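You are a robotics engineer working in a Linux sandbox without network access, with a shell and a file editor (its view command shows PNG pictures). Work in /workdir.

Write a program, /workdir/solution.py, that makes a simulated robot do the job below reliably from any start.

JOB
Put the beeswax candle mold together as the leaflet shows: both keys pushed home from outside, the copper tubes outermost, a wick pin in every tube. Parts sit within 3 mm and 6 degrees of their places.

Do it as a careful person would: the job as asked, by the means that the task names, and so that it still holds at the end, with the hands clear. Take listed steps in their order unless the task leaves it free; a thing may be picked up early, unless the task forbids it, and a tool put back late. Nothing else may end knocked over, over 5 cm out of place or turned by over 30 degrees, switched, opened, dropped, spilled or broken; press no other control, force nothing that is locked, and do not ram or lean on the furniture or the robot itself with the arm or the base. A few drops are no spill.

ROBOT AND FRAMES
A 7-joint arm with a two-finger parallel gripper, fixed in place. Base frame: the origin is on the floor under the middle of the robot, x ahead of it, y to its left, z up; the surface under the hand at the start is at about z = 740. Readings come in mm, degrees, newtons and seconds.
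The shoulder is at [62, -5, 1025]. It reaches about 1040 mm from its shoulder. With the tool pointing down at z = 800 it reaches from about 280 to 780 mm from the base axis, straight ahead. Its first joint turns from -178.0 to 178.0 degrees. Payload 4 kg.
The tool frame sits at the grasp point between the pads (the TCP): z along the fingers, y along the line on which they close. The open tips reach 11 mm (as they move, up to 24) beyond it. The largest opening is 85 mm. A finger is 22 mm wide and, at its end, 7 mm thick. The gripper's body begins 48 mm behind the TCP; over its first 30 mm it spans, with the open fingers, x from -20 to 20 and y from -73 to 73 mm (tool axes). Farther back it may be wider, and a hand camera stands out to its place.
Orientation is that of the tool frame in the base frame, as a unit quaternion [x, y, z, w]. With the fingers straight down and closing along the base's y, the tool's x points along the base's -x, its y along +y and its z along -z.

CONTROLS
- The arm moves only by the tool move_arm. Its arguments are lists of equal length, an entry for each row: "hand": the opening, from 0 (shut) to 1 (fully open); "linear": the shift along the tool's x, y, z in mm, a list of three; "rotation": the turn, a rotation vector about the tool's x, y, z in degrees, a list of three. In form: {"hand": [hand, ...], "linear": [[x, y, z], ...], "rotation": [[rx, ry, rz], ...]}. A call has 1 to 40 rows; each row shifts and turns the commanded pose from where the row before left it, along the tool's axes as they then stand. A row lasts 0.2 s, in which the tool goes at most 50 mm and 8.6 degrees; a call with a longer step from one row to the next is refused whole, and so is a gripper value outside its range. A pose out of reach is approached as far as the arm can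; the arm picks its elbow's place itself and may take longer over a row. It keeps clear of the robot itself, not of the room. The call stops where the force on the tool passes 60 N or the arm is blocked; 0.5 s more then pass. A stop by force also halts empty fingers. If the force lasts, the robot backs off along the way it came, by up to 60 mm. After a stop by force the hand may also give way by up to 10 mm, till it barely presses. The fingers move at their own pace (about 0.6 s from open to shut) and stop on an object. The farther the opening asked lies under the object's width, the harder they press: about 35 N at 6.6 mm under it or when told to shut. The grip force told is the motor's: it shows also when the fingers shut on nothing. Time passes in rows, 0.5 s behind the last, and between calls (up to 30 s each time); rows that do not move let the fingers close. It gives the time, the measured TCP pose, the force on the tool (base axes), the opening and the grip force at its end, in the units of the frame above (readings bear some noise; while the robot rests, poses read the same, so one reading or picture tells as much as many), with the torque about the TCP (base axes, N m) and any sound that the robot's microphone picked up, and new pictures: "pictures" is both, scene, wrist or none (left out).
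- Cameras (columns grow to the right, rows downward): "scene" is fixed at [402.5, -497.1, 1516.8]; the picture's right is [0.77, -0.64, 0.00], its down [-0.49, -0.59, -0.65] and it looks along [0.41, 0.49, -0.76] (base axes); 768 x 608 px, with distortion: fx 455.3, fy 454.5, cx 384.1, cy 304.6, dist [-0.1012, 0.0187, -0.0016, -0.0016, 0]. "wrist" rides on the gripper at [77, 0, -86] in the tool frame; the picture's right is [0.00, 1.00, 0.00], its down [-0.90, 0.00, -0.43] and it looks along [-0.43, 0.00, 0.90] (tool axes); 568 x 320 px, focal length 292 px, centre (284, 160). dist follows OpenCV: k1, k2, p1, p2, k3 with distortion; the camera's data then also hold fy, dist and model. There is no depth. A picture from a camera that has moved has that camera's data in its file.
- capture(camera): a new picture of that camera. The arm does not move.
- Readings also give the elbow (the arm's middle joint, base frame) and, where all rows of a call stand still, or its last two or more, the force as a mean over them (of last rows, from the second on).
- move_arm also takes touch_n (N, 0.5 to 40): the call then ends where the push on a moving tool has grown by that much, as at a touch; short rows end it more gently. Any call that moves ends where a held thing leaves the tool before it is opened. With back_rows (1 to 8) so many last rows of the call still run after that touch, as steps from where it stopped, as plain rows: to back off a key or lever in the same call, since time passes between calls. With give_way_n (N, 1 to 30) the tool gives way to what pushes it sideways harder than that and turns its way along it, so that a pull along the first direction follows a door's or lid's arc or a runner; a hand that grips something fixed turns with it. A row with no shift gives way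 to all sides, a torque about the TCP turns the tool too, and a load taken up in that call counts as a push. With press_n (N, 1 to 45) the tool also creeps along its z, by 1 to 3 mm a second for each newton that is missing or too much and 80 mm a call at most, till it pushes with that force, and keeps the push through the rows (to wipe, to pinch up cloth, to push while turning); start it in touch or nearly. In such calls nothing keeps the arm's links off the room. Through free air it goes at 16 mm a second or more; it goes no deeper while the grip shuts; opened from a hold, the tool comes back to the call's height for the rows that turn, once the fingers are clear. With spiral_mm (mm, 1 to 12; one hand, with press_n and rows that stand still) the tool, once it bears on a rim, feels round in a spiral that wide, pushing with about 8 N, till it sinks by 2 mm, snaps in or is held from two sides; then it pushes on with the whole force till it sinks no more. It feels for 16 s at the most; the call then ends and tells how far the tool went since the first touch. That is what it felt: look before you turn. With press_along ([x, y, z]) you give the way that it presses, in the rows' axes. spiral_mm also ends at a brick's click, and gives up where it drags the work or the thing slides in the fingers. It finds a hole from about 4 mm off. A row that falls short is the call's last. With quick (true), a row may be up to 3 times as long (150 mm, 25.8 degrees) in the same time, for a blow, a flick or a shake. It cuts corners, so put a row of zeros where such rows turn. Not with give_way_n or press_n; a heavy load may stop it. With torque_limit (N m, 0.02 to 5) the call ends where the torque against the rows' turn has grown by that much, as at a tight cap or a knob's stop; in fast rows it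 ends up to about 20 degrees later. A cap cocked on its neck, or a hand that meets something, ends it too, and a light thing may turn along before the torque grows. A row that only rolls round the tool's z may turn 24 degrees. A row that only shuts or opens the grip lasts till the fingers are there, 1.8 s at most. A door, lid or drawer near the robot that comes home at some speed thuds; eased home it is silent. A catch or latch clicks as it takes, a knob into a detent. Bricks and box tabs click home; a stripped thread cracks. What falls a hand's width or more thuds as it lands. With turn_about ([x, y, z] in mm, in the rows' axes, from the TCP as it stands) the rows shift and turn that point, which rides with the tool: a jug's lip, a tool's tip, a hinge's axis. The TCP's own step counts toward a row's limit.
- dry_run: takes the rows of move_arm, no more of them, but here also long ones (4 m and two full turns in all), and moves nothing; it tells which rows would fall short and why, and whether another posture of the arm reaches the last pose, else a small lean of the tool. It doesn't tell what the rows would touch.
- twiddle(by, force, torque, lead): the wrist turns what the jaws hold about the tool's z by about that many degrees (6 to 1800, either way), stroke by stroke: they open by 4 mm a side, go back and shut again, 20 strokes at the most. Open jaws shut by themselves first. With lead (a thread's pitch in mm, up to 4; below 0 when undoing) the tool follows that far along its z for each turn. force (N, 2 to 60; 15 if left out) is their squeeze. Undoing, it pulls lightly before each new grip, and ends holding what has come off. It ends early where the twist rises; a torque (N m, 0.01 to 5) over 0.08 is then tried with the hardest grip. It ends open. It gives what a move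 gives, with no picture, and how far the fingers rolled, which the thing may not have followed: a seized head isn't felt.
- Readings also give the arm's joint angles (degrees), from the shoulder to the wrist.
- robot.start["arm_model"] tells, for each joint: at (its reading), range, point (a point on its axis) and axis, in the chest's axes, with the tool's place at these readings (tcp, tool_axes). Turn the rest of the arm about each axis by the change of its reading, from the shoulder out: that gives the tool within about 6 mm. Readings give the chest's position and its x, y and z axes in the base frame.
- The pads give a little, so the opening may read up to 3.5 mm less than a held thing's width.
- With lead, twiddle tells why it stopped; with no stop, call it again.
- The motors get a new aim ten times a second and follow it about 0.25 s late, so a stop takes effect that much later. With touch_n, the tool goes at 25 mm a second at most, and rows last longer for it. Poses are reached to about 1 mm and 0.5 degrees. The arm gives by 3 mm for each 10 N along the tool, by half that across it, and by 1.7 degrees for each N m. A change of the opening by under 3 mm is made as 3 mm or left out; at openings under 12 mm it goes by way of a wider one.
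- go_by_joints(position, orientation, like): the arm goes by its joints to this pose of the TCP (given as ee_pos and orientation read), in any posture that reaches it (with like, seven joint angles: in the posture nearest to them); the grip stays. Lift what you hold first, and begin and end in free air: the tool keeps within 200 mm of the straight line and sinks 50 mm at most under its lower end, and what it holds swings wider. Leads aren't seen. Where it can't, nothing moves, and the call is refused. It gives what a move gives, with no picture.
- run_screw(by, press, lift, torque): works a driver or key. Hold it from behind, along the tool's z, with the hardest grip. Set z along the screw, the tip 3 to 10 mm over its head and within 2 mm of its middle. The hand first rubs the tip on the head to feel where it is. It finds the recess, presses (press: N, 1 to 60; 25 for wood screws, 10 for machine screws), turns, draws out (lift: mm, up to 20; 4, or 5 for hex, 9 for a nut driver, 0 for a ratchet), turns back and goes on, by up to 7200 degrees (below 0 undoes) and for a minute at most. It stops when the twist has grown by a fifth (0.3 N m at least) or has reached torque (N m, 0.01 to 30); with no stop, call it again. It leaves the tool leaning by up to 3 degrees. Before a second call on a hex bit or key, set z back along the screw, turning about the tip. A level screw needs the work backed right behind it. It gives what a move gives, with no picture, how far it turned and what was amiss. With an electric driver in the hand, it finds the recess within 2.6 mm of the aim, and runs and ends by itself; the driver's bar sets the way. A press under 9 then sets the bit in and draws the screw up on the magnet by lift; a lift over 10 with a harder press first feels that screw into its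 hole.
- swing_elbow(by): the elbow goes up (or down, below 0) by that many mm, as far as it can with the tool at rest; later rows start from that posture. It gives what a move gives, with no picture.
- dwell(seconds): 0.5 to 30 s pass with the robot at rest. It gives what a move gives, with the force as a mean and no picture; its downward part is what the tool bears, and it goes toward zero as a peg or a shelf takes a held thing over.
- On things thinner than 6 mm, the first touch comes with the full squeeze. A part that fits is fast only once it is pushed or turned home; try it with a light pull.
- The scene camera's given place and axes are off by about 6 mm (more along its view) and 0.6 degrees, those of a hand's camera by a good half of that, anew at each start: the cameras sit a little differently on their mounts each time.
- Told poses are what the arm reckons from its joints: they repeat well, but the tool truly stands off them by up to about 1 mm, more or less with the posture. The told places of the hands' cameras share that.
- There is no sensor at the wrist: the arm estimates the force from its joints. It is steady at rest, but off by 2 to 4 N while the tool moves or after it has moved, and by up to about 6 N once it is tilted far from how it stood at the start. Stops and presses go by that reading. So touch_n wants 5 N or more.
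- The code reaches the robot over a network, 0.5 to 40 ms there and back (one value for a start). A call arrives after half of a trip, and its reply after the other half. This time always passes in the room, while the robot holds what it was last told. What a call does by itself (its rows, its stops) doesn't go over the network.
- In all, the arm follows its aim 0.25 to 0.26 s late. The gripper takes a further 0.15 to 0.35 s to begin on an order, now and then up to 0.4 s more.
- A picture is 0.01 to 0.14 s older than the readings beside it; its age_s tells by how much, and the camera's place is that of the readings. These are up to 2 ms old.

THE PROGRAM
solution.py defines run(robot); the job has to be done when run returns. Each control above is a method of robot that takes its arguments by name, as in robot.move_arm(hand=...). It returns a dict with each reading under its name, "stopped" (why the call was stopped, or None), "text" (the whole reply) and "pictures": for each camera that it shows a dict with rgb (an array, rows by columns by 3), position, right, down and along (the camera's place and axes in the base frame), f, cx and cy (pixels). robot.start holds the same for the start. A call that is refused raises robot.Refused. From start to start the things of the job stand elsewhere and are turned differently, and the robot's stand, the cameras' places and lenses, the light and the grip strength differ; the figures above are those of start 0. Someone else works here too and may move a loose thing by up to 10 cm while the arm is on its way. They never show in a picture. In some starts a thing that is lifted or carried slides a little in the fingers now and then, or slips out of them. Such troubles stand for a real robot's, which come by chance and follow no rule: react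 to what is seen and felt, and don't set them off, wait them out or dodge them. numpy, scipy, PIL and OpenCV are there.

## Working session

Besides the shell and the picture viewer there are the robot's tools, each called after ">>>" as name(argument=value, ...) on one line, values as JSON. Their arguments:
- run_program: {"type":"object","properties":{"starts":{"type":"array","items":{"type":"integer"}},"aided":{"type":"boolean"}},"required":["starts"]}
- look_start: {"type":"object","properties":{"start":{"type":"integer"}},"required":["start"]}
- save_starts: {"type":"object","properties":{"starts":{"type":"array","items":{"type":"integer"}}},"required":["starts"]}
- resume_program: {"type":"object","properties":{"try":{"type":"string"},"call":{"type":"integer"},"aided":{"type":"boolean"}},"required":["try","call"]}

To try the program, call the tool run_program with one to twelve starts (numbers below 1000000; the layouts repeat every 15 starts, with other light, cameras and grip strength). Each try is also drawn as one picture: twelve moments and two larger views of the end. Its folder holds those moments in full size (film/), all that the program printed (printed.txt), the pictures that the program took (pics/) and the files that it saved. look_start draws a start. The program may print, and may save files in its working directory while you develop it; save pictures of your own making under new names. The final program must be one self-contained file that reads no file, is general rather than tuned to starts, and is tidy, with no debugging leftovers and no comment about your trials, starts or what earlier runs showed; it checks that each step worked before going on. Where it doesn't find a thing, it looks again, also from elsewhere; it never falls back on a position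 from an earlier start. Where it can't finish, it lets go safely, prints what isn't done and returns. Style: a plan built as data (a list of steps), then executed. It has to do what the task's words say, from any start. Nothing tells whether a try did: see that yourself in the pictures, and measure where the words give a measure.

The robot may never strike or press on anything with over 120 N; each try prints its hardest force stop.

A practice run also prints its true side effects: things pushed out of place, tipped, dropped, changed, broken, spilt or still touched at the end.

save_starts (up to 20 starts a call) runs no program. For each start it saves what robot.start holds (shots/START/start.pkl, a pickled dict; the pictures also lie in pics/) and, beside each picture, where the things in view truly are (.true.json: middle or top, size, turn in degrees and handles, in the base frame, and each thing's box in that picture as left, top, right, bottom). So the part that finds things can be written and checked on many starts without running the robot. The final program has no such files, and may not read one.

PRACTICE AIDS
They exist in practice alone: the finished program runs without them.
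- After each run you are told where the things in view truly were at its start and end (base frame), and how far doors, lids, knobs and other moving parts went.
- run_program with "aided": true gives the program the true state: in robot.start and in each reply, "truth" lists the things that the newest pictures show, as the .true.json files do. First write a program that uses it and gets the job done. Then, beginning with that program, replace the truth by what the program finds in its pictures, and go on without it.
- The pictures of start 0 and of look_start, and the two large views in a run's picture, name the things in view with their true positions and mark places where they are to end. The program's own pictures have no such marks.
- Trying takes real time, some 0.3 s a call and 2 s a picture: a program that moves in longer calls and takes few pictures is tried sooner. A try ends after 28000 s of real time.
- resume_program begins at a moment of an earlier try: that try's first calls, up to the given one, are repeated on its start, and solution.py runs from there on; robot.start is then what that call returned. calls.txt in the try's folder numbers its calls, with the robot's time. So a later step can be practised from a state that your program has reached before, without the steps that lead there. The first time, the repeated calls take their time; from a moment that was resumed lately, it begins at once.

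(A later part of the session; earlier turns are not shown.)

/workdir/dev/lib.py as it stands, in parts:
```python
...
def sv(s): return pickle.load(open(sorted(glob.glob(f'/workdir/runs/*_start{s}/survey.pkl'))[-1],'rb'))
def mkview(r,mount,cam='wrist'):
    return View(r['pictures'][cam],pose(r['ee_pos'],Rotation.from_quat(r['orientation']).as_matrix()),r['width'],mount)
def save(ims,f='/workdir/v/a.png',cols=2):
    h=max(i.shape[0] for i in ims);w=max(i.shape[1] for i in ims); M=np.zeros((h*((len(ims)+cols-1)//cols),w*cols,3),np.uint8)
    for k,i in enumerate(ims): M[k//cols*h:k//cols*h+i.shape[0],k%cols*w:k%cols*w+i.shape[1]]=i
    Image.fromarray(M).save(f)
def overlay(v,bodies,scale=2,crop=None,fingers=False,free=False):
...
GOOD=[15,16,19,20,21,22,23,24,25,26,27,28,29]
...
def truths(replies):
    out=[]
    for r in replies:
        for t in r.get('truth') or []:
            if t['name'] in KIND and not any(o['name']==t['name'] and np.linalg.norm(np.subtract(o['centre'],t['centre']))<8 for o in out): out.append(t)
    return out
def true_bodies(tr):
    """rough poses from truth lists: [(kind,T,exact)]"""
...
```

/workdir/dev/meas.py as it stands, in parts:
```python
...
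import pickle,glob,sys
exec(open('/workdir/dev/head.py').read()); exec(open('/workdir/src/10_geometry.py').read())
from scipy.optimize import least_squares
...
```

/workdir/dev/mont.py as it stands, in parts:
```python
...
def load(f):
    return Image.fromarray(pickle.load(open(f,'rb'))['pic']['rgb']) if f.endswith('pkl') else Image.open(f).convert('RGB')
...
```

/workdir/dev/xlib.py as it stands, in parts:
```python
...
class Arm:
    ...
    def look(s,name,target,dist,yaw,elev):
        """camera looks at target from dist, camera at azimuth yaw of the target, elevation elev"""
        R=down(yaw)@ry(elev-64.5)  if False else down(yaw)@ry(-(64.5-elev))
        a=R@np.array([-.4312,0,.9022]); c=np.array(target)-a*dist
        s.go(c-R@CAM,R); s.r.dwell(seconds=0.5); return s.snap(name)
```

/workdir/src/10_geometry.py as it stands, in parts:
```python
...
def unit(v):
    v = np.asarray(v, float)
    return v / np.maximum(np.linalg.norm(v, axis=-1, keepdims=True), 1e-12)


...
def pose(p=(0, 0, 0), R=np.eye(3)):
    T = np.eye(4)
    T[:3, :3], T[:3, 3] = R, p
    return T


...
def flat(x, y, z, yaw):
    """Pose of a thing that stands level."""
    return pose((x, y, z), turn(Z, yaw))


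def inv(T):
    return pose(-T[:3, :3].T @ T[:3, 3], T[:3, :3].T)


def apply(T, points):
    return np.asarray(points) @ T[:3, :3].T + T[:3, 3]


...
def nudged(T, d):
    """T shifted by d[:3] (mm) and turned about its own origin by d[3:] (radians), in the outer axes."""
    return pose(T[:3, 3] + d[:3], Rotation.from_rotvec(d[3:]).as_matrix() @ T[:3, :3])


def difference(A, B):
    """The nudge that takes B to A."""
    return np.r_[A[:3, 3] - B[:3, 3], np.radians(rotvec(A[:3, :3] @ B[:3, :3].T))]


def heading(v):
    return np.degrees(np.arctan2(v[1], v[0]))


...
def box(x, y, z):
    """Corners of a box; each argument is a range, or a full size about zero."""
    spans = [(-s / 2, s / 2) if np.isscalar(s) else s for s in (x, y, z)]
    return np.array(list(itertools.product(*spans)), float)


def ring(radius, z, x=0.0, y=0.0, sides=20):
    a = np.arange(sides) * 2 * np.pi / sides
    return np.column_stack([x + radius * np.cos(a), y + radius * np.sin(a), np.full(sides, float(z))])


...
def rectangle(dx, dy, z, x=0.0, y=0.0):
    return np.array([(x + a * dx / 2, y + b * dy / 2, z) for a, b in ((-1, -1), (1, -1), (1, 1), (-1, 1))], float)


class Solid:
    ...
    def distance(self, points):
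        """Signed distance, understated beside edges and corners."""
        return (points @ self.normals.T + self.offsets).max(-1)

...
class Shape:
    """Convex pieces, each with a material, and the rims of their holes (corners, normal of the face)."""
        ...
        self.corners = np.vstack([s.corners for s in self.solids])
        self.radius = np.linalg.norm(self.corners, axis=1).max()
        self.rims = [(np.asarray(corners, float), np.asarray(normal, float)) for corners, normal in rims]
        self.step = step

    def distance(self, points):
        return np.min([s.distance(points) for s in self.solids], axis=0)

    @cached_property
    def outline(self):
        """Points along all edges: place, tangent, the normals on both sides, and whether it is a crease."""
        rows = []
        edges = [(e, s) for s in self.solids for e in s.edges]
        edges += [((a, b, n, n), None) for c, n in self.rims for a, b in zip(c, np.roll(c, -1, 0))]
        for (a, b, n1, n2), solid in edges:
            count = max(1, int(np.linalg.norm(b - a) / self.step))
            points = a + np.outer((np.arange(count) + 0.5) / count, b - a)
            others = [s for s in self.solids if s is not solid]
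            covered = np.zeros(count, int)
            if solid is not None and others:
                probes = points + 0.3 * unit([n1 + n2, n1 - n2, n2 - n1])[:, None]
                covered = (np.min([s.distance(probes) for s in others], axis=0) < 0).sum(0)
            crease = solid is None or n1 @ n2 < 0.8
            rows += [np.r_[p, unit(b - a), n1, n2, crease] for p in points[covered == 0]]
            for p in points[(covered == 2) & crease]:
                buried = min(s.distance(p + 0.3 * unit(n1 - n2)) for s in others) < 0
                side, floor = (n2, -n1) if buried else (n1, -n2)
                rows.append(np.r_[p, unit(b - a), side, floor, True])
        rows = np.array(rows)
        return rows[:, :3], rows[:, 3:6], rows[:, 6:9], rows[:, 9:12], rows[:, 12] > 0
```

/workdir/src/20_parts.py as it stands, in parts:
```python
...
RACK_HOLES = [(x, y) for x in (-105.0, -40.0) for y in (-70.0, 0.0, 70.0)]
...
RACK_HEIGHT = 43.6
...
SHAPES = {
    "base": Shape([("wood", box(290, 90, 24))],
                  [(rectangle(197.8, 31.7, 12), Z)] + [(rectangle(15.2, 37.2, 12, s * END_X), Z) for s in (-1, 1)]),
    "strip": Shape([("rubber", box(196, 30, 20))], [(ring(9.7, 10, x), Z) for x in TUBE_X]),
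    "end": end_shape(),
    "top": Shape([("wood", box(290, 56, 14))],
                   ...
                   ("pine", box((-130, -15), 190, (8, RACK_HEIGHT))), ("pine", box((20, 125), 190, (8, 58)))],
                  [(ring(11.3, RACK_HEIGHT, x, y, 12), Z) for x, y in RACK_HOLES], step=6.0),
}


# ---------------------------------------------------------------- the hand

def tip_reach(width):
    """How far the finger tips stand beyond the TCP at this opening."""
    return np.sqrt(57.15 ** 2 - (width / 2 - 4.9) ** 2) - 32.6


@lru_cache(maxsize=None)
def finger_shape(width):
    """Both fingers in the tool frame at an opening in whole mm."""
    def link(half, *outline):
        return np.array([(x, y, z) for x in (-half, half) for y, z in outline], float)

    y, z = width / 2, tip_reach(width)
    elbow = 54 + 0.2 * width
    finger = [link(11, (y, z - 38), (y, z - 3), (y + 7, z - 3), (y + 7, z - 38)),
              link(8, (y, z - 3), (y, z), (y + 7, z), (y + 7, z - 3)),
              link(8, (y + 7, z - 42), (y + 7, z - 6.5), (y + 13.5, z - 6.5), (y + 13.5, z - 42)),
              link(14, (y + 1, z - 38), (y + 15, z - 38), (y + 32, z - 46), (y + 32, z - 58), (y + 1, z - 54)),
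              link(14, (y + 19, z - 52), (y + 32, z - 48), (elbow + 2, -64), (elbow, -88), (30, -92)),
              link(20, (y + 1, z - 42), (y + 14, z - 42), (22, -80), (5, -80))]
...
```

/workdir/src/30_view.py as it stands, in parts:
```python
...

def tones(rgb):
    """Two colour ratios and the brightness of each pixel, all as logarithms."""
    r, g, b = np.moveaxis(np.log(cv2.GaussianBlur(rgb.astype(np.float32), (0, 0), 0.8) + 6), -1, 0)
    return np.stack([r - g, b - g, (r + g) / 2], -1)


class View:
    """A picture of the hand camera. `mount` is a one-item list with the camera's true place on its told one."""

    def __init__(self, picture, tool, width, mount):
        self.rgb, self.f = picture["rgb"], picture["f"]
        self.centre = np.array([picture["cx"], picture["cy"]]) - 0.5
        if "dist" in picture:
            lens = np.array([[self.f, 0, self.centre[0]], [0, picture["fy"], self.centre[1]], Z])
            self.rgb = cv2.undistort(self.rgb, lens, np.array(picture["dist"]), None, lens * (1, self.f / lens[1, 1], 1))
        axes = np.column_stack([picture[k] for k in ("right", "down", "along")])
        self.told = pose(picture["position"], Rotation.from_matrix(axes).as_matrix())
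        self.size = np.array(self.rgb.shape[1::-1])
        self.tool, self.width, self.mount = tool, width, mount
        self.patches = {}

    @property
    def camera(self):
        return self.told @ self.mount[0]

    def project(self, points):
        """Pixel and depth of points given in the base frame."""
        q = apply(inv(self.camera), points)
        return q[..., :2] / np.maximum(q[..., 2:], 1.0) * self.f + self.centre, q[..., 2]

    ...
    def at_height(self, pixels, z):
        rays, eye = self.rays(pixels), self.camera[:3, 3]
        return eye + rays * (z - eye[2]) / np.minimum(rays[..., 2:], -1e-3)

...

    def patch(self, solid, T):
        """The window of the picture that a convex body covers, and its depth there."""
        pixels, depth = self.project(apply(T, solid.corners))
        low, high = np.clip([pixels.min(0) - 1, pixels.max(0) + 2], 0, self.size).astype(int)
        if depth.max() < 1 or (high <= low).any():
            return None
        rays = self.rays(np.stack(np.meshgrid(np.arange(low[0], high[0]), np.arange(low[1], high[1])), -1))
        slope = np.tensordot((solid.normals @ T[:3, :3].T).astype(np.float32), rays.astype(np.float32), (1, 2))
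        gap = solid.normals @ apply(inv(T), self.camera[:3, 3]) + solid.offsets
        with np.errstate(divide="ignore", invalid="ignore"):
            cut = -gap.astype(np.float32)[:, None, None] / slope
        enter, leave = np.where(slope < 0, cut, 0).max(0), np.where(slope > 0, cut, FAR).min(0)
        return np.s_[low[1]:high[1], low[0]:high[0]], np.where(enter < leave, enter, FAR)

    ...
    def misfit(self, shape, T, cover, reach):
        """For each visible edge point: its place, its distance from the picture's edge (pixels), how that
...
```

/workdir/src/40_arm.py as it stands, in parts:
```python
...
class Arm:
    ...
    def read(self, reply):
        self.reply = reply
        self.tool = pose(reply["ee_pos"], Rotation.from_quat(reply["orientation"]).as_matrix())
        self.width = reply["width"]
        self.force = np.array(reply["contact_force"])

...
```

View /workdir/v/a.png

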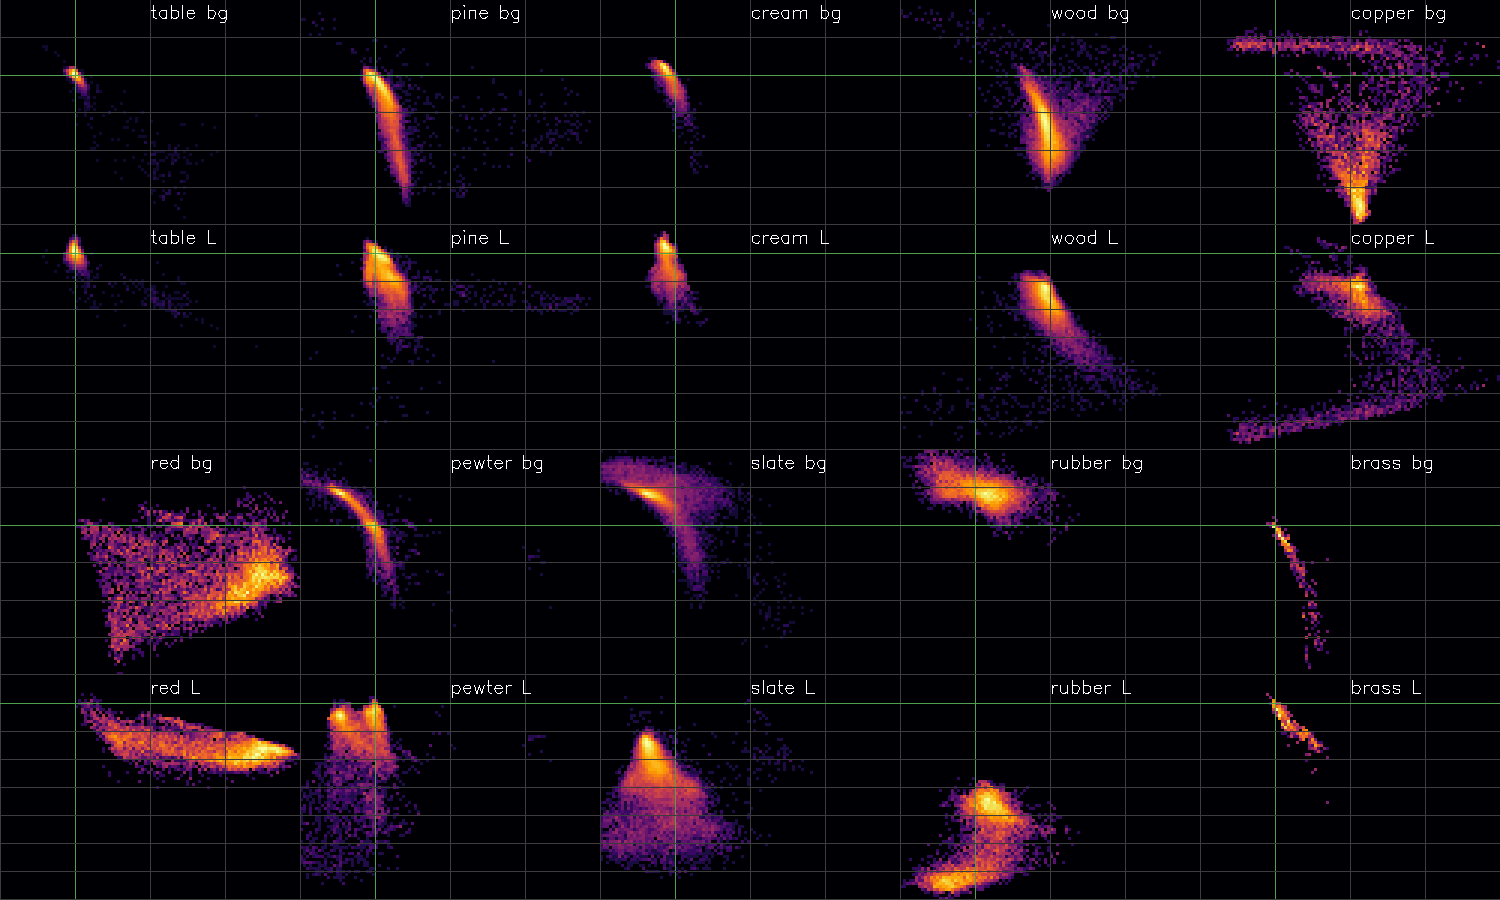

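```bash
cd /workdir
cat > dev/t3.py <<'E'
exec(open('/workdir/dev/lib.py').read())
ims=[]
for s,crop in((5,None),(6,None),(0,None),(9,None)):
    d=pickle.load(open(f'/workdir/shots/{s}/start.pkl','rb')); v=mkview(d,[np.eye(4)],'scene')
    c=v.project(np.array([850,300,820.]))[0].astype(int); l,t=max(c[0]-190,0),max(c[1]-130,0); print(s,l,t)
    ims.append(cv2.resize(v.rgb[t:t+260,l:l+380],None,fx=2,fy=2,interpolation=cv2.INTER_CUBIC))
save(ims)
E
python dev/t3.py
```

```text
5 137 133
6 0 307
0 124 77
9 322 111
```

View /workdir/v/a.png

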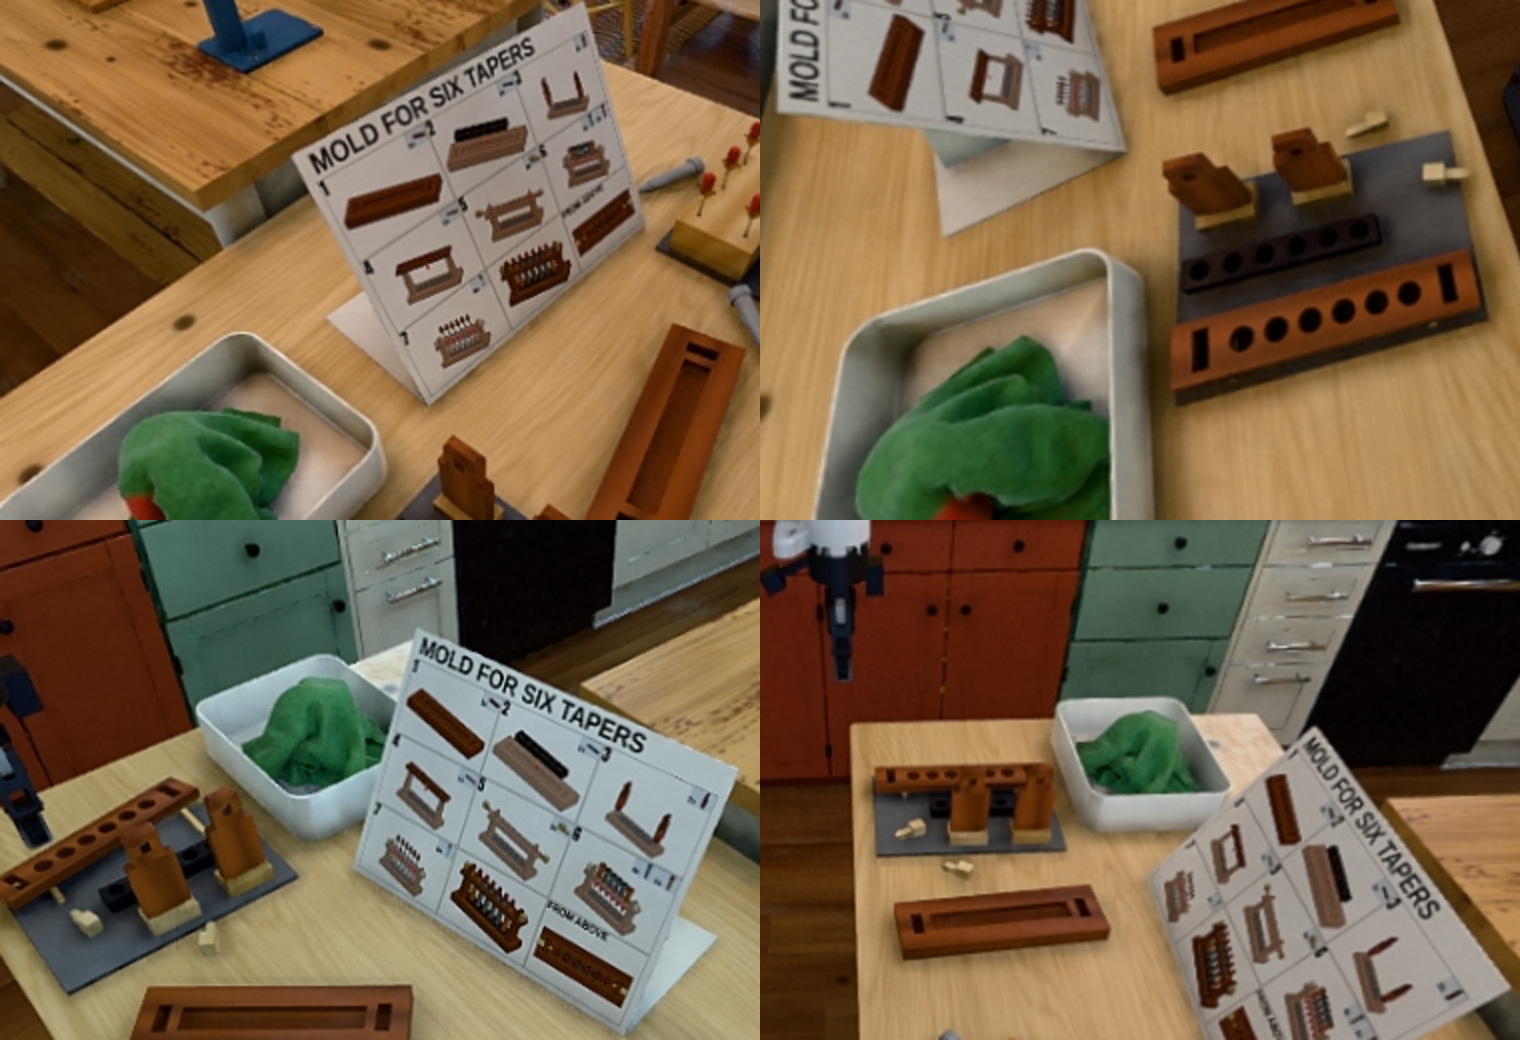

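```bash
cd /workdir && cat > dev/t3.py <<'E'
exec(open('/workdir/dev/lib.py').read())
def V(s): return mkview(pickle.load(open(f'/workdir/shots/{s}/start.pkl','rb')),[np.eye(4)],'scene')
for s,o,px in((5,(137,133),[(292,156),(583,2),(644,229),(428,405),(326,316)]),(0,(124,77),[(417,108),(738,248),(625,515),(354,347),(717,415)])):
    v=V(s); px=(np.array(px)+.5)/2-.5+o
    def r(x):
        W,H,a,F=x[3:]; T=flat(x[0],x[1],740,x[2]); u=np.array([np.sin(np.radians(a)),0,np.cos(np.radians(a))])*H
        P=np.array([u+W/2*Y,u-W/2*Y,-W/2*Y,W/2*Y,F*X+W/2*Y*(1 if s==5 else -1)]); return (v.project(apply(T,P))[0]-px).ravel()
    q=least_squares(r,[800,150,0,400,300,20,130]); print(q.x,q.fun)
v=V(9); px=(np.array([(1052,698),(1193,697),(1236,795),(1075,803),(1085,830),(1210,826)])-(760,520)+.5)/2-.5+(322,111)
for z in(820,840,860): print(z,v.at_height(px[:4],z)[:,:2].tolist())
print(v.at_height(px[4:],740))
v=V(6); px=(np.array([(846,335),(1113,243),(1144,275)])-(760,0)+.5)/2-.5+(0,307)
for z in(820,840,860): print(z,v.at_height(px[:2],z)[:,:2].tolist())
print(v.at_height(px[2:],740))
E
python dev/t3.py | sed -E 's/([0-9]+\.[0-9])[0-9]+/\1/g'
```

```text
[686.5 173.2  -5.4 426.3 307.0  29.7 195.3] [ 0.4 -1.0 -0.1   1.0  0.1 -0.8  -0.1  0.5 -0.4  0.5]
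[817.6   71.0  11.0 406.5 295.4  29.3 185.6] [-0.1 -0.7  0.4  0.8 -0.1 -0.3  0.2  0.5 -0.4 -0.4]
820 [[761.8, 560.9], [1016.8, 552.1], [983.9, 260.8], [733.0, 252.8]]
840 [[751.4, 526.2], [999.1, 517.8], [967.1, 234.8], [723.5, 227.0]]
860 [[741.0, 491.6], [981.4, 483.4], [950.4, 208.8], [713.9, 201.3]]
[[771.2 284.5 740.  ]
 [977.0 284.8 740.  ]]
820 [[925.7, 339.5], [702.3, 333.2]]
840 [[910.5, 348.3], [693.6, 342.2]]
860 [[895.4, 357.1], [684.9, 351.2]]
[[708.1  341.4 740.  ]]
```

```bash
cd /workdir && python - <<'E'
p='/workdir/src/10_geometry.py'; s=open(p).read()
s+='''
    @cached_property
    def skin(self):
        """Points spread evenly over the surface, just under it: place, normal and material."""
        facets = [(c, n, m) for s, m in zip(self.solids, self.materials) for c, n in s.facets]
        corners, normals, materials = (np.array(column) for column in zip(*facets))
        area = np.linalg.norm(np.cross(corners[:, 1] - corners[:, 0], corners[:, 2] - corners[:, 0]), axis=1)
        random = np.random.default_rng(0)
        i = random.choice(len(area), 300, p=area / area.sum())
        points = np.einsum("ij,ijk->ik", random.dirichlet(np.ones(3), len(i)), corners[i])
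        keep = self.distance(points + 0.3 * normals[i]) > 0
        for rim, _ in self.rims:
            keep &= ((points < rim.min(0) - 0.5) | (points > rim.max(0) + 0.5)).any(1)
        return (points - 0.8 * normals[i])[keep], normals[i][keep], materials[i][keep]
'''
open(p,'w').write(s)

p='/workdir/src/20_parts.py'; s=open(p).read()
s=s.replace('''                  [(ring(11.3, RACK_HEIGHT, x, y, 12), Z) for x, y in RACK_HOLES], step=6.0),
}
''','''                  [(ring(11.3, RACK_HEIGHT, x, y, 12), Z) for x, y in RACK_HOLES], step=6.0),
    "leaflet": Shape([("white", box((0, 3), 410, (0, 298)) @ turn(Y, 30).T + (-94, 0, 1.5)),
                      ("white", box(188, 410, (0, 2)))], step=10.0),
    "bin": Shape([("laundry", np.vstack([ring(22, z, x, y, 8) for z, grow in ((0, 0), (90, 10))
                                         for x, y, _ in rectangle(180 + 2 * grow, 240 + 2 * grow, 0)]))], step=10.0),
}

# The ways each thing can rest, as turns from upright; things that stay where they are only stand level.
UPRIGHT = np.eye(3)
STANCES = {"strip": [UPRIGHT, turn(X, 90)], "top": [UPRIGHT], "end": [UPRIGHT, turn(Y, 90)],
           "key": [UPRIGHT, turn(X, 90), turn(X, -90), turn(Y, -16) @ turn(X, 180), turn(Y, 90)],
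           "pewter": [UPRIGHT, turn(Y, 25), turn(Y, 86.5), turn(Y, 180)], "pin": [UPRIGHT, turn(Y, 85) @ turn(Z, 45)]}
STANCES["copper"] = STANCES["pewter"]
INVENTORY = {"base": 1, "rack": 1, "top": 1, "end": 2, "strip": 1, "tray": 1, "leaflet": 1, "bin": 1,
             "pin": 6, "pewter": 4, "copper": 2, "key": 2}

# Ranges of red over green, blue over green and brightness, as logarithms and relative to the table's.
COLOURS = {"table": ((-0.04, 0.07), (-0.25, 0.08), (-0.5, 0.3)), "pine": ((-0.05, 0.25), (-1.8, 0.04), (-1.3, 0.2)),
           "cream": ((-0.16, -0.025), (-0.15, 0.26), (-0.7, 0.4)), "wood": ((0.27, 0.95), (-1.6, 0.2), (-2.4, -0.2)),
           "copper": ((0.2, 0.95), (-2.2, 0.1), (-2.4, 0.2)), "red": ((0.8, 2.0), (-1.6, 0.6), (-1.5, 0.0)),
           "pewter": ((-0.55, -0.11), (0.2, 0.85), (-1.2, 0.4)), "slate": ((-0.55, 0.05), (0.2, 0.9), (-2.4, -0.45)),
           "rubber": ((-0.55, 0.4), (0.1, 1.2), (-4.0, -1.4)), "white": ((-0.4, -0.06), (0.17, 0.7), (-0.8, 0.5)),
           "laundry": ((-1.8, -0.05), (-0.4, 0.7), (-1.6, 0.5))}
''')
open(p,'w').write(s)

p='/workdir/src/30_view.py'; s=open(p).read()
s=s.replace('''def tones(rgb):
    """Two colour ratios and the brightness of each pixel, all as logarithms."""
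    r, g, b = np.moveaxis(np.log(cv2.GaussianBlur(rgb.astype(np.float32), (0, 0), 0.8) + 6), -1, 0)
    return np.stack([r - g, b - g, (r + g) / 2], -1)


''','')
s=s.replace("        self.patches = {}\n","        self.patches, self.maps = {}, {}\n")
s=s.replace('''    def patch(self''','''    @cached_property
    def tones(self):
        """Each pixel's two colour ratios and its brightness, as logarithms and relative to the table's."""
        r, g, b = np.moveaxis(np.log(cv2.GaussianBlur(self.rgb.astype(np.float32), (0, 0), 0.8) + 6), -1, 0)
        tones, table = np.stack([r - g, b - g, (r + g) / 2], -1), np.float32([0.23, -0.41, 5.1])
        for spread in ((0.11, 0.15, 0.45), (0.05, 0.08, 0.3)):
            like = tones[::2, ::2][(np.abs(tones[::2, ::2] - table) < spread).all(-1)]
            table = np.median(like, axis=0) if len(like) > 500 else table
        return tones - table

    def colour(self, material):
        """How well each pixel's colour suits the material, from 0 to 1."""
        if material not in self.maps:
            low, high = np.float32(COLOURS[material]).T
            inside = np.minimum(self.tones - low, high - self.tones) / np.float32([0.04, 0.1, 0.2])
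            self.maps[material] = np.clip(inside.min(-1) + 0.5, 0, 1)
        return self.maps[material]

    def strokes(self, blur):
        """For each of eight directions, how near each pixel is to an edge that runs that way, from 0 to 255."""
        if blur not in self.maps:
            dy, dx = np.gradient(self.lab, axis=(0, 1))
            across = [np.linalg.norm(dy * np.float32(np.cos(a)) - dx * np.float32(np.sin(a)), axis=2)
                      for a in np.arange(8) * np.pi / 8]
            lines = [np.clip((across[k] - across[k - 4] - 0.8) / 2.5, 0, 1) for k in range(8)]
            for radius in BLURS:
                spread = [cv2.GaussianBlur(line, (0, 0), radius) * max(1.0, 0.7 * radius) for line in lines]
                self.maps[radius] = (255 * np.minimum(spread, 1)).astype(np.uint8)
        return self.maps[blur]

    def patch(self''')
s=s.replace("class View:","BLURS = (4.0, 1.5)\n\n\nclass View:")
open(p,'w').write(s)
E
cat > src/35_find.py <<'E'


# ---------------------------------------------------------------- finding and fitting
# A "look" is a view together with its cover: the depth from which on other things hide what lies behind.

def stiffness(shift, tilt, axes=np.eye(3)):
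    """How firmly a pose is believed, from its likely errors along (mm) and about (degrees) the axes."""
    spread = np.r_[np.broadcast_to(shift, 3), np.radians(np.broadcast_to(tilt, 3))]
    frame = np.kron(np.eye(2), axes)
    return frame @ np.diag(spread ** -2.0) @ frame.T


LEVEL = stiffness((20, 20, 0.5), (0.1, 0.1, 10))
LOOSE = stiffness(8, 12)


def fit(T, members, belief, reaches=(4, 3, 2, 1.5, 1.5), mount=None):
    """Moves a rigid group from T till its edges lie on those of the pictures. Each member is a shape, its pose
    in the group and its looks. With `mount`, the camera's place on the hand is corrected too."""
    expected = T
    for reach in reaches:
        normal, pull = np.zeros((12, 12)), np.zeros(12)
        normal[:6, :6], normal[6:, 6:] = belief, stiffness(4, 0.4) if mount else stiffness(1e-4, 1e-4)
        pull[:6] = belief @ difference(expected, T)
        if mount:
            pull[6:] = normal[6:, 6:] @ difference(np.eye(4), mount[0])
        for shape, place, looks in members:
            for view, cover in looks:
                points, offset, slope, contrast = view.misfit(shape, T @ place, cover, reach)
                axes, eye = view.camera[:3, :3], view.camera[:3, 3]
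                rates = np.hstack([slope, np.cross(points - T[:3, 3], slope),
                                   -slope @ axes, -np.cross(points - eye, slope) @ axes])
                weight = np.clip((contrast - 0.8) / 4, 0, 1) / (1 + (4 * offset / reach) ** 2)
                normal += rates.T @ (rates * weight[:, None])
                pull += rates.T @ (weight * offset)
        change = np.linalg.solve(normal, pull)
        T = nudged(T, change[:6])
        if mount:
            mount[0] = nudged(mount[0], change[6:])
    return T


def colour_votes(shape, poses, view, cover):
    """For each pose, how many skin points show their own colour in the view, and how many are to be seen."""
    points, normals, materials = shape.skin
    votes = np.zeros((2, len(poses)))
    for material in sorted(set(materials) & set(COLOURS)):
        own = np.flatnonzero(materials == material)[:80]
        world = points[own] @ poses[:, :3, :3].mT + poses[:, None, :3, 3]
        facing = ((view.camera[:3, 3] - world) * (normals[own] @ poses[:, :3, :3].mT)).sum(-1) > 0
        seen, _, whole = view.seen(world, cover)
        votes += [(view.colour(material)[whole[..., 1], whole[..., 0]] * (seen & facing)).sum(1), (seen & facing).sum(1)]
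    return votes


def likeness(shape, poses, looks, blur):
    """A quick measure of how well each of many poses explains the pictures."""
    points, tangents, n1, n2, crease = (column[::1 + len(shape.outline[0]) // 400] for column in shape.outline)
    colours, edges = np.zeros((2, 2, len(poses)))
    for view, cover in looks:
        colours += colour_votes(shape, poses, view, cover)
        eyes = np.einsum("ni,nij->nj", view.camera[:3, 3] - poses[:, :3, 3], poses[:, :3, :3])
        a, b = (eyes @ n.T > (points * n).sum(1) for n in (n1, n2))
        k, i = np.nonzero((a != b) | (crease & a & b))
        world = np.einsum("nij,nj->ni", poses[k, :3, :3], points[i]) + poses[k, :3, 3]
        seen, pixels, whole = view.seen(world, cover)
        along = view.project(world + np.einsum("nij,nj->ni", poses[k, :3, :3], tangents[i]))[0] - pixels
        direction = np.rint(np.arctan2(along[:, 1], along[:, 0]) * 8 / np.pi).astype(int) % 8
        hits = view.strokes(blur)[direction, whole[:, 1], whole[:, 0]] / 255
        edges += [np.bincount(k, seen * hits, len(poses)), np.bincount(k, seen, len(poses))]
    return edges[0] / (edges[1] + 15) * (0.3 + colours[0] / (colours[1] + 5))


def quality(shape, T, looks):
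    """How well the pictures bear out the shape at this pose, from 0 to 1, and how many edge points they show."""
    colours, agreement = np.zeros(2), []
    for view, cover in looks:
        colours += colour_votes(shape, T[None], view, cover)[:, 0]
        _, offset, _, contrast = view.misfit(shape, T, cover, 2)
        agreement += list(np.clip((contrast - 1) / 2, 0, 1) * np.exp(-(offset / 1.2) ** 2))
    return sum(agreement) / (len(agreement) + 8) * min(1, 0.2 + 1.4 * colours[0] / (colours[1] + 1)), len(agreement)


def facing(looks, T, radius):
    """The looks that may show a thing of this radius at this pose."""
    def shows(view):
        pixel, depth = view.project(T[:3, 3])
        return depth > 20 and (np.abs(pixel - view.centre) < view.size / 2 + 0.7 * radius * view.f / depth).all()
    return [look for look in looks if shows(look[0])]


def guesses(kind, looks, area, floor, count):
    """The resting poses over an area (two corners) at which the pictures best show the thing's colours."""
    shape = SHAPES[kind]
    cell = float(np.clip(shape.radius / 18, 3.5, 8))
    xs, ys = (np.arange(low - shape.radius, high + shape.radius, cell) for low, high in np.transpose(area))
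    ground = np.stack(np.meshgrid(xs, ys, [0.0], indexing="ij"), -1)[:, :, 0]
    border = int(shape.radius / cell) + 4

    @lru_cache(maxsize=None)
    def layer(material, z):
        votes = np.zeros((2, len(xs), len(ys)), np.float32)
        for view, cover in looks:
            seen, _, whole = view.seen(ground + z * Z, cover)
            votes += [seen * view.colour(material)[whole[..., 1], whole[..., 0]], seen]
        return np.pad((votes[0] + 0.1) / (votes[1] + 0.3), border, constant_values=0.3)

    def correlate(points, materials):
        total = np.zeros((len(xs), len(ys)), np.float32)
        for (x, y, z), material in zip(points, materials):
            i, j = round(x / cell) + border, round(y / cell) + border
            total += layer(material, 10 * round(z / 10))[i:i + len(xs), j:j + len(ys)]
        return total / len(points)

    found = []
    points, normals, materials = shape.skin
    for stance in STANCES.get(kind, [UPRIGHT]):
        height = floor - (shape.corners @ stance[2]).min()
        own = np.flatnonzero((normals @ stance[2] > -0.1) & np.isin(materials, list(COLOURS)))[:50]
        body = points[own] @ stance.T + height * Z
        rim = unit(ring(1, 0, sides=24) * (1 / np.ptp(body, axis=0)))
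        outmost = (body @ rim.T).argmax(0)
        is_round = kind in ("pewter", "copper", "pin") and abs(stance[2, 2]) > 0.99
        yaws = np.arange(0, 1 if is_round else 360, np.degrees(1.6 * cell / np.linalg.norm(body[:, :2], axis=1).max()))
        scores = np.array([correlate(body @ R.T, materials[own])
                           - 0.5 * correlate((body[outmost] + 9 * rim) @ R.T, materials[own][outmost])
                           for R in (turn(Z, yaw) for yaw in yaws)])
        best = scores.max(0)
        peaks = np.argwhere(best >= cv2.dilate(best, np.ones((7, 7))))
        for i, j in peaks[np.argsort(-best[tuple(peaks.T)])[:count]]:
            column = scores[:, i, j]
            tops = np.flatnonzero((column >= np.roll(column, 1)) & (column >= np.roll(column, -1)))
            found += [(column[k], pose((xs[i], ys[j], height), turn(Z, yaws[k]) @ stance))
                      for k in tops[np.argsort(-column[tops])[:4]] if column[k] > max(0.2, best[i, j] - 0.15)]
    return [T for _, T in found]


def climb(kind, T, looks, scales):
    """Improves a guess by trying many poses round it, in ever smaller steps. Returns its likeness and pose."""
    shape, random = SHAPES[kind], np.random.default_rng(0)
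    lever = [np.linalg.norm(np.cross(shape.corners, axis), axis=1).max() for axis in (X, Y, Z)]
    free = kind in STANCES
    spread = np.r_[4, 4, 4 * free, np.minimum(6 / np.array(lever), 0.2) * (free, free, 1)]
    for scale in scales:
        steps = random.normal(size=(70, 6)) * spread * scale
        steps[0] = 0
        poses = np.tile(T, (len(steps), 1, 1))
        poses[:, :3, :3] = T[:3, :3] @ Rotation.from_rotvec(steps[:, 3:]).as_matrix()
        poses[:, :3, 3] += steps[:, :3]
        scores = likeness(shape, poses, looks, BLURS[int(scale < 0.6)])
        step = steps[np.argsort(-scores)[:5]].mean(0)
        T = pose(T[:3, 3] + step[:3], T[:3, :3] @ Rotation.from_rotvec(step[3:]).as_matrix())
    return scores.max(), T


def search(kind, looks, area, floor, count):
    """Fitted poses at which the pictures may show such a thing, with their quality, best first."""
    shape = SHAPES[kind]
    hopes = [(0, T) for T in guesses(kind, looks, area, floor, count + 3)]
    for scales, keep in (((1,), 6 * count + 6), ((1, 0.8), 3 * count + 3), ((0.7, 0.5, 0.35, 0.25), 2 * count + 2)):
        hopes = [climb(kind, T, facing(looks, T, shape.radius), scales) for _, T in hopes]
        hopes = sorted(hopes, key=lambda hope: -hope[0])[:keep]
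    found = []
    for _, T in hopes:
        near = facing(looks, T, shape.radius)
        T = fit(T, [(shape, np.eye(4), near)], LOOSE if kind in STANCES else LEVEL)
        found.append((quality(shape, T, near)[0], T))
    return sorted(found, key=lambda pair: -pair[0])
E
cat > dev/t4.py <<'E'
exec(open('/workdir/dev/lib.py').read())
AREA=((300,-520),(950,750))
def go(s,verbose=True):
    d=sv(s); mount=[np.eye(4)]; views=[mkview(r,mount) for r in d[1:]]; tr=true_bodies(truths(d)); things=[]
    t0=time.time(); L=[(v,v.cover([])) for v in views]
    q,T=search('base',L[:7],AREA,740,1)[0]
    T=fit(flat(*T[:2,3],752,heading(T[:3,0])),[(SHAPES['base'],np.eye(4),L)],LEVEL,(8,6,4,3,2,1.5,1.5),mount)
    print(s,'base',round(q,2),quality(SHAPES['base'],T,[(v,v.cover([])) for v in views]),T[:3,3],mount[0][:3,3],round(time.time()-t0,1))
    things.append(('base',T))
    for k,n in list(INVENTORY.items())[1:]:
        t0=time.time(); L=[(v,v.cover([(SHAPES[a],b) for a,b in things])) for v in views]
        res=search(k,L,AREA,744 if k in STANCES else 740,n); got=[];rej=[]
        for q,T in res:
            if any(np.median(SHAPES[k].distance(apply(inv(B)@T,SHAPES[k].skin[0])))<6 for _,B in got): continue
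            (got if len(got)<n else rej).append((q,T))
        txt=''
        for q,T in got:
            things.append((k,T)); e=[np.linalg.norm(B[:3,3]-T[:3,3]) for a,B,_ in tr if a==k]
            txt+=f' {q:.2f}/{min(e) if e else -1:.0f}'
        print('  ',k,txt,'| rej',[round(float(q),2) for q,_ in rej[:1]],round(time.time()-t0,1))
    return views,things
for s in map(int,sys.argv[1:]):
    views,things=go(s)
save([overlay(v,[(SHAPES[a],b) for a,b in things],1.5) for v in [views[i] for i in(0,1,2,3,4,6)]])
E
python dev/t4.py 22
```

```text
22 base 0.69 (np.float64(0.9411201067209272), 2399) [538.09 211.13 751.87] [-4.74  4.88  1.08] 2.1
   rack  0.79/2 | rej [0.15] 2.8
   top  0.83/1 | rej [0.57] 1.5
   end  0.73/1 0.71/1 | rej [0.23] 2.6
   strip  0.21/620 | rej [0.11] 2.6
   tray  0.77/1 | rej [] 1.9
   leaflet  0.51/-1 | rej [] 2.3/workdir/src/35_find.py:121: RuntimeWarning: divide by zero encountered in divide
  rim = unit(ring(1, 0, sides=24) * (1 / np.ptp(body, axis=0)))
/workdir/src/35_find.py:121: RuntimeWarning: invalid value encountered in multiply
  rim = unit(ring(1, 0, sides=24) * (1 / np.ptp(body, axis=0)))
Traceback (most recent call last):
  File "/workdir/dev/t4.py", line 23, in <module>
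    views,things=go(s)
                 ~~^^^
  File "/workdir/dev/t4.py", line 12, in go
    res=search(k,L,AREA,744 if k in STANCES else 740,n); got=[];rej=[]
  File "/workdir/src/35_find.py", line 159, in search
    hopes = [(0, T) for T in guesses(kind, looks, area, floor, count + 3)]
                             ~~~~~~~^^^^^^^^^^^^^^^^^^^^^^^^^^^^^^^^^^^^^
  File "/workdir/src/35_find.py", line 126, in guesses
    - 0.5 * correlate((body[outmost] + 9 * rim) @ R.T, materials[own][outmost])
            ~~~~~~~~~^^^^^^^^^^^^^^^^^^^^^^^^^^^^^^^^^^^^^^^^^^^^^^^^^^^^^^^^^^
  File "/workdir/src/35_find.py", line 111, in correlate
    i, j = round(x / cell) + border, round(y / cell) + border
           ~~~~~^^^^^^^^^^
ValueError: cannot convert float NaN to integer
```

View /workdir/v/a.png

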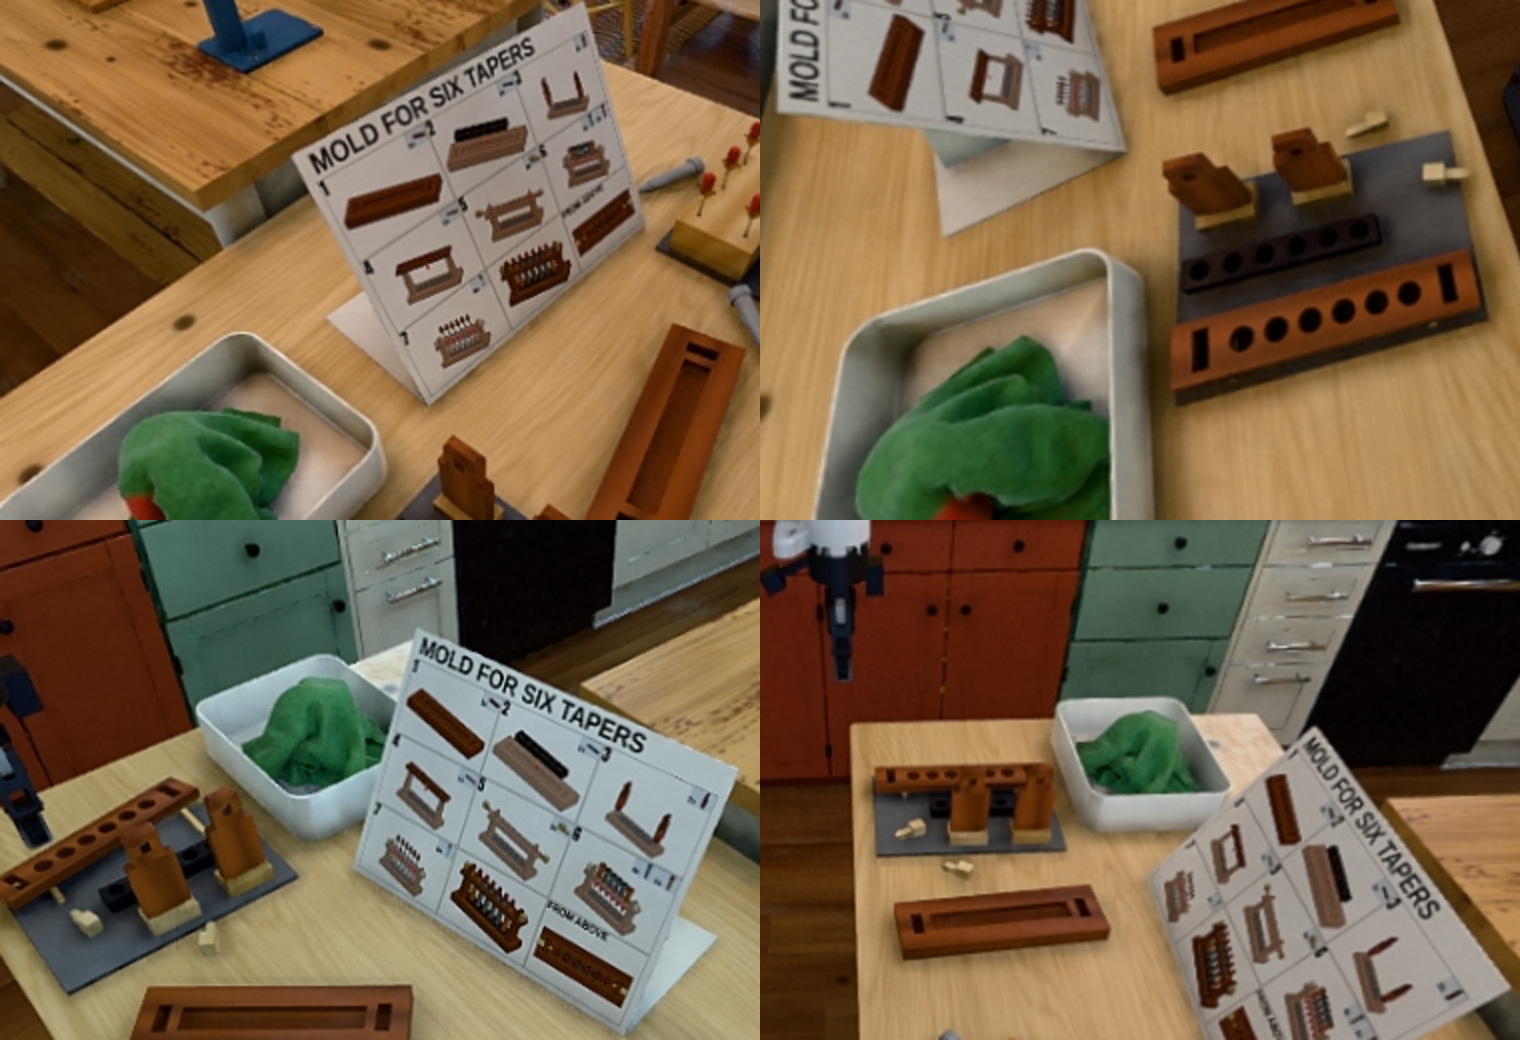

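```bash
cd /workdir && sed -i 's|rim = unit(ring(1, 0, sides=24) \* (1 / np.ptp(body, axis=0)))|rim = unit(ring(1, 0, sides=24) / (np.ptp(body, axis=0) + 1))|' src/35_find.py && python dev/t4.py 22 && cat > dev/t3.py <<'E'
exec(open('/workdir/dev/lib.py').read())
for s in GOOD:
    d=sv(s); v=mkview(d[2],[pickle.load(open('/workdir/dev/cal.pkl','rb'))[s][0]]); T=[b for a,b,_ in true_bodies(truths(d)) if a=='strip'][0]
    P=apply(T,[(x,y,10) for x in range(-90,90,8) for y in(-12,12)]); ok,_,w=v.seen(P,v.cover([])); t=v.tones[w[ok,1],w[ok,0]]
    print(s,np.percentile(t,[10,50,90],axis=0).T.ravel(),np.median(v.rgb[w[ok,1],w[ok,0]],0))
E
python dev/t3.py
```

```text
22 base 0.69 (np.float64(0.9411577751514522), 2399) [538.09 211.13 751.87] [-4.74  4.88  1.08] 2.1
   rack  0.79/2 | rej [0.15] 2.7
   top  0.83/1 | rej [0.57] 1.4
   end  0.73/1 0.70/1 | rej [0.22] 2.4
   strip  0.21/620 | rej [0.07] 2.4
   tray  0.77/1 | rej [] 1.7
   leaflet  0.51/-1 | rej [] 2.2
   bin  0.32/-1 | rej [] 1.9
   pin  0.60/65 0.58/3 0.57/63 0.55/5 0.50/0 0.50/2 | rej [0.3] 1.8
   pewter  0.87/1 0.45/657 0.38/45 0.36/685 | rej [0.26] 1.7
   copper  0.85/158 0.54/769 | rej [0.44] 1.3
   key  0.82/1 0.67/2 | rej [] 2.8
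15 [-0.04  0.06  0.13  0.38  0.52  0.64 -2.11 -1.93 -1.68] [18.  12.5 15.5]
16 [ 0.07  0.14  0.26  0.26  0.35  0.46 -2.07 -1.9  -1.63] [21. 13. 12.]
19 [ 0.08  0.15  0.31  0.15  0.3   0.37 -2.14 -1.9  -1.63] [28. 16. 13.]
20 [ 0.06  0.11  0.18  0.24  0.33  0.39 -1.87 -1.73 -1.47] [31. 20. 18.]
21 [ 0.03  0.13  0.25  0.35  0.46  0.58 -2.07 -1.9  -1.68] [23.5 16.  17. ]
22 [ 0.08  0.13  0.27  0.25  0.36  0.48 -2.1  -1.91 -1.64] [22. 13. 12.]
23 [ 0.05  0.12  0.22  0.21  0.36  0.44 -2.04 -1.84 -1.62] [30.  19.5 18. ]
24 [ 0.05  0.12  0.2   0.3   0.43  0.53 -2.08 -1.88 -1.68] [26. 18. 19.]
25 [-0.06  0.06  0.17  0.43  0.57  0.66 -2.23 -2.05 -1.79] [18. 13. 16.]
26 [ 0.07  0.12  0.27  0.19  0.34  0.47 -2.06 -1.91 -1.61] [21.5 13.  11. ]
27 [-0.    0.08  0.19  0.26  0.37  0.43 -2.   -1.85 -1.66] [26.5 17.5 17. ]
28 [ 0.07  0.14  0.27  0.23  0.35  0.45 -2.13 -1.85 -1.57] [22. 13. 11.]
29 [ 0.04  0.07  0.18  0.3   0.41  0.48 -2.11 -1.86 -1.6 ] [23. 15. 15.]
```

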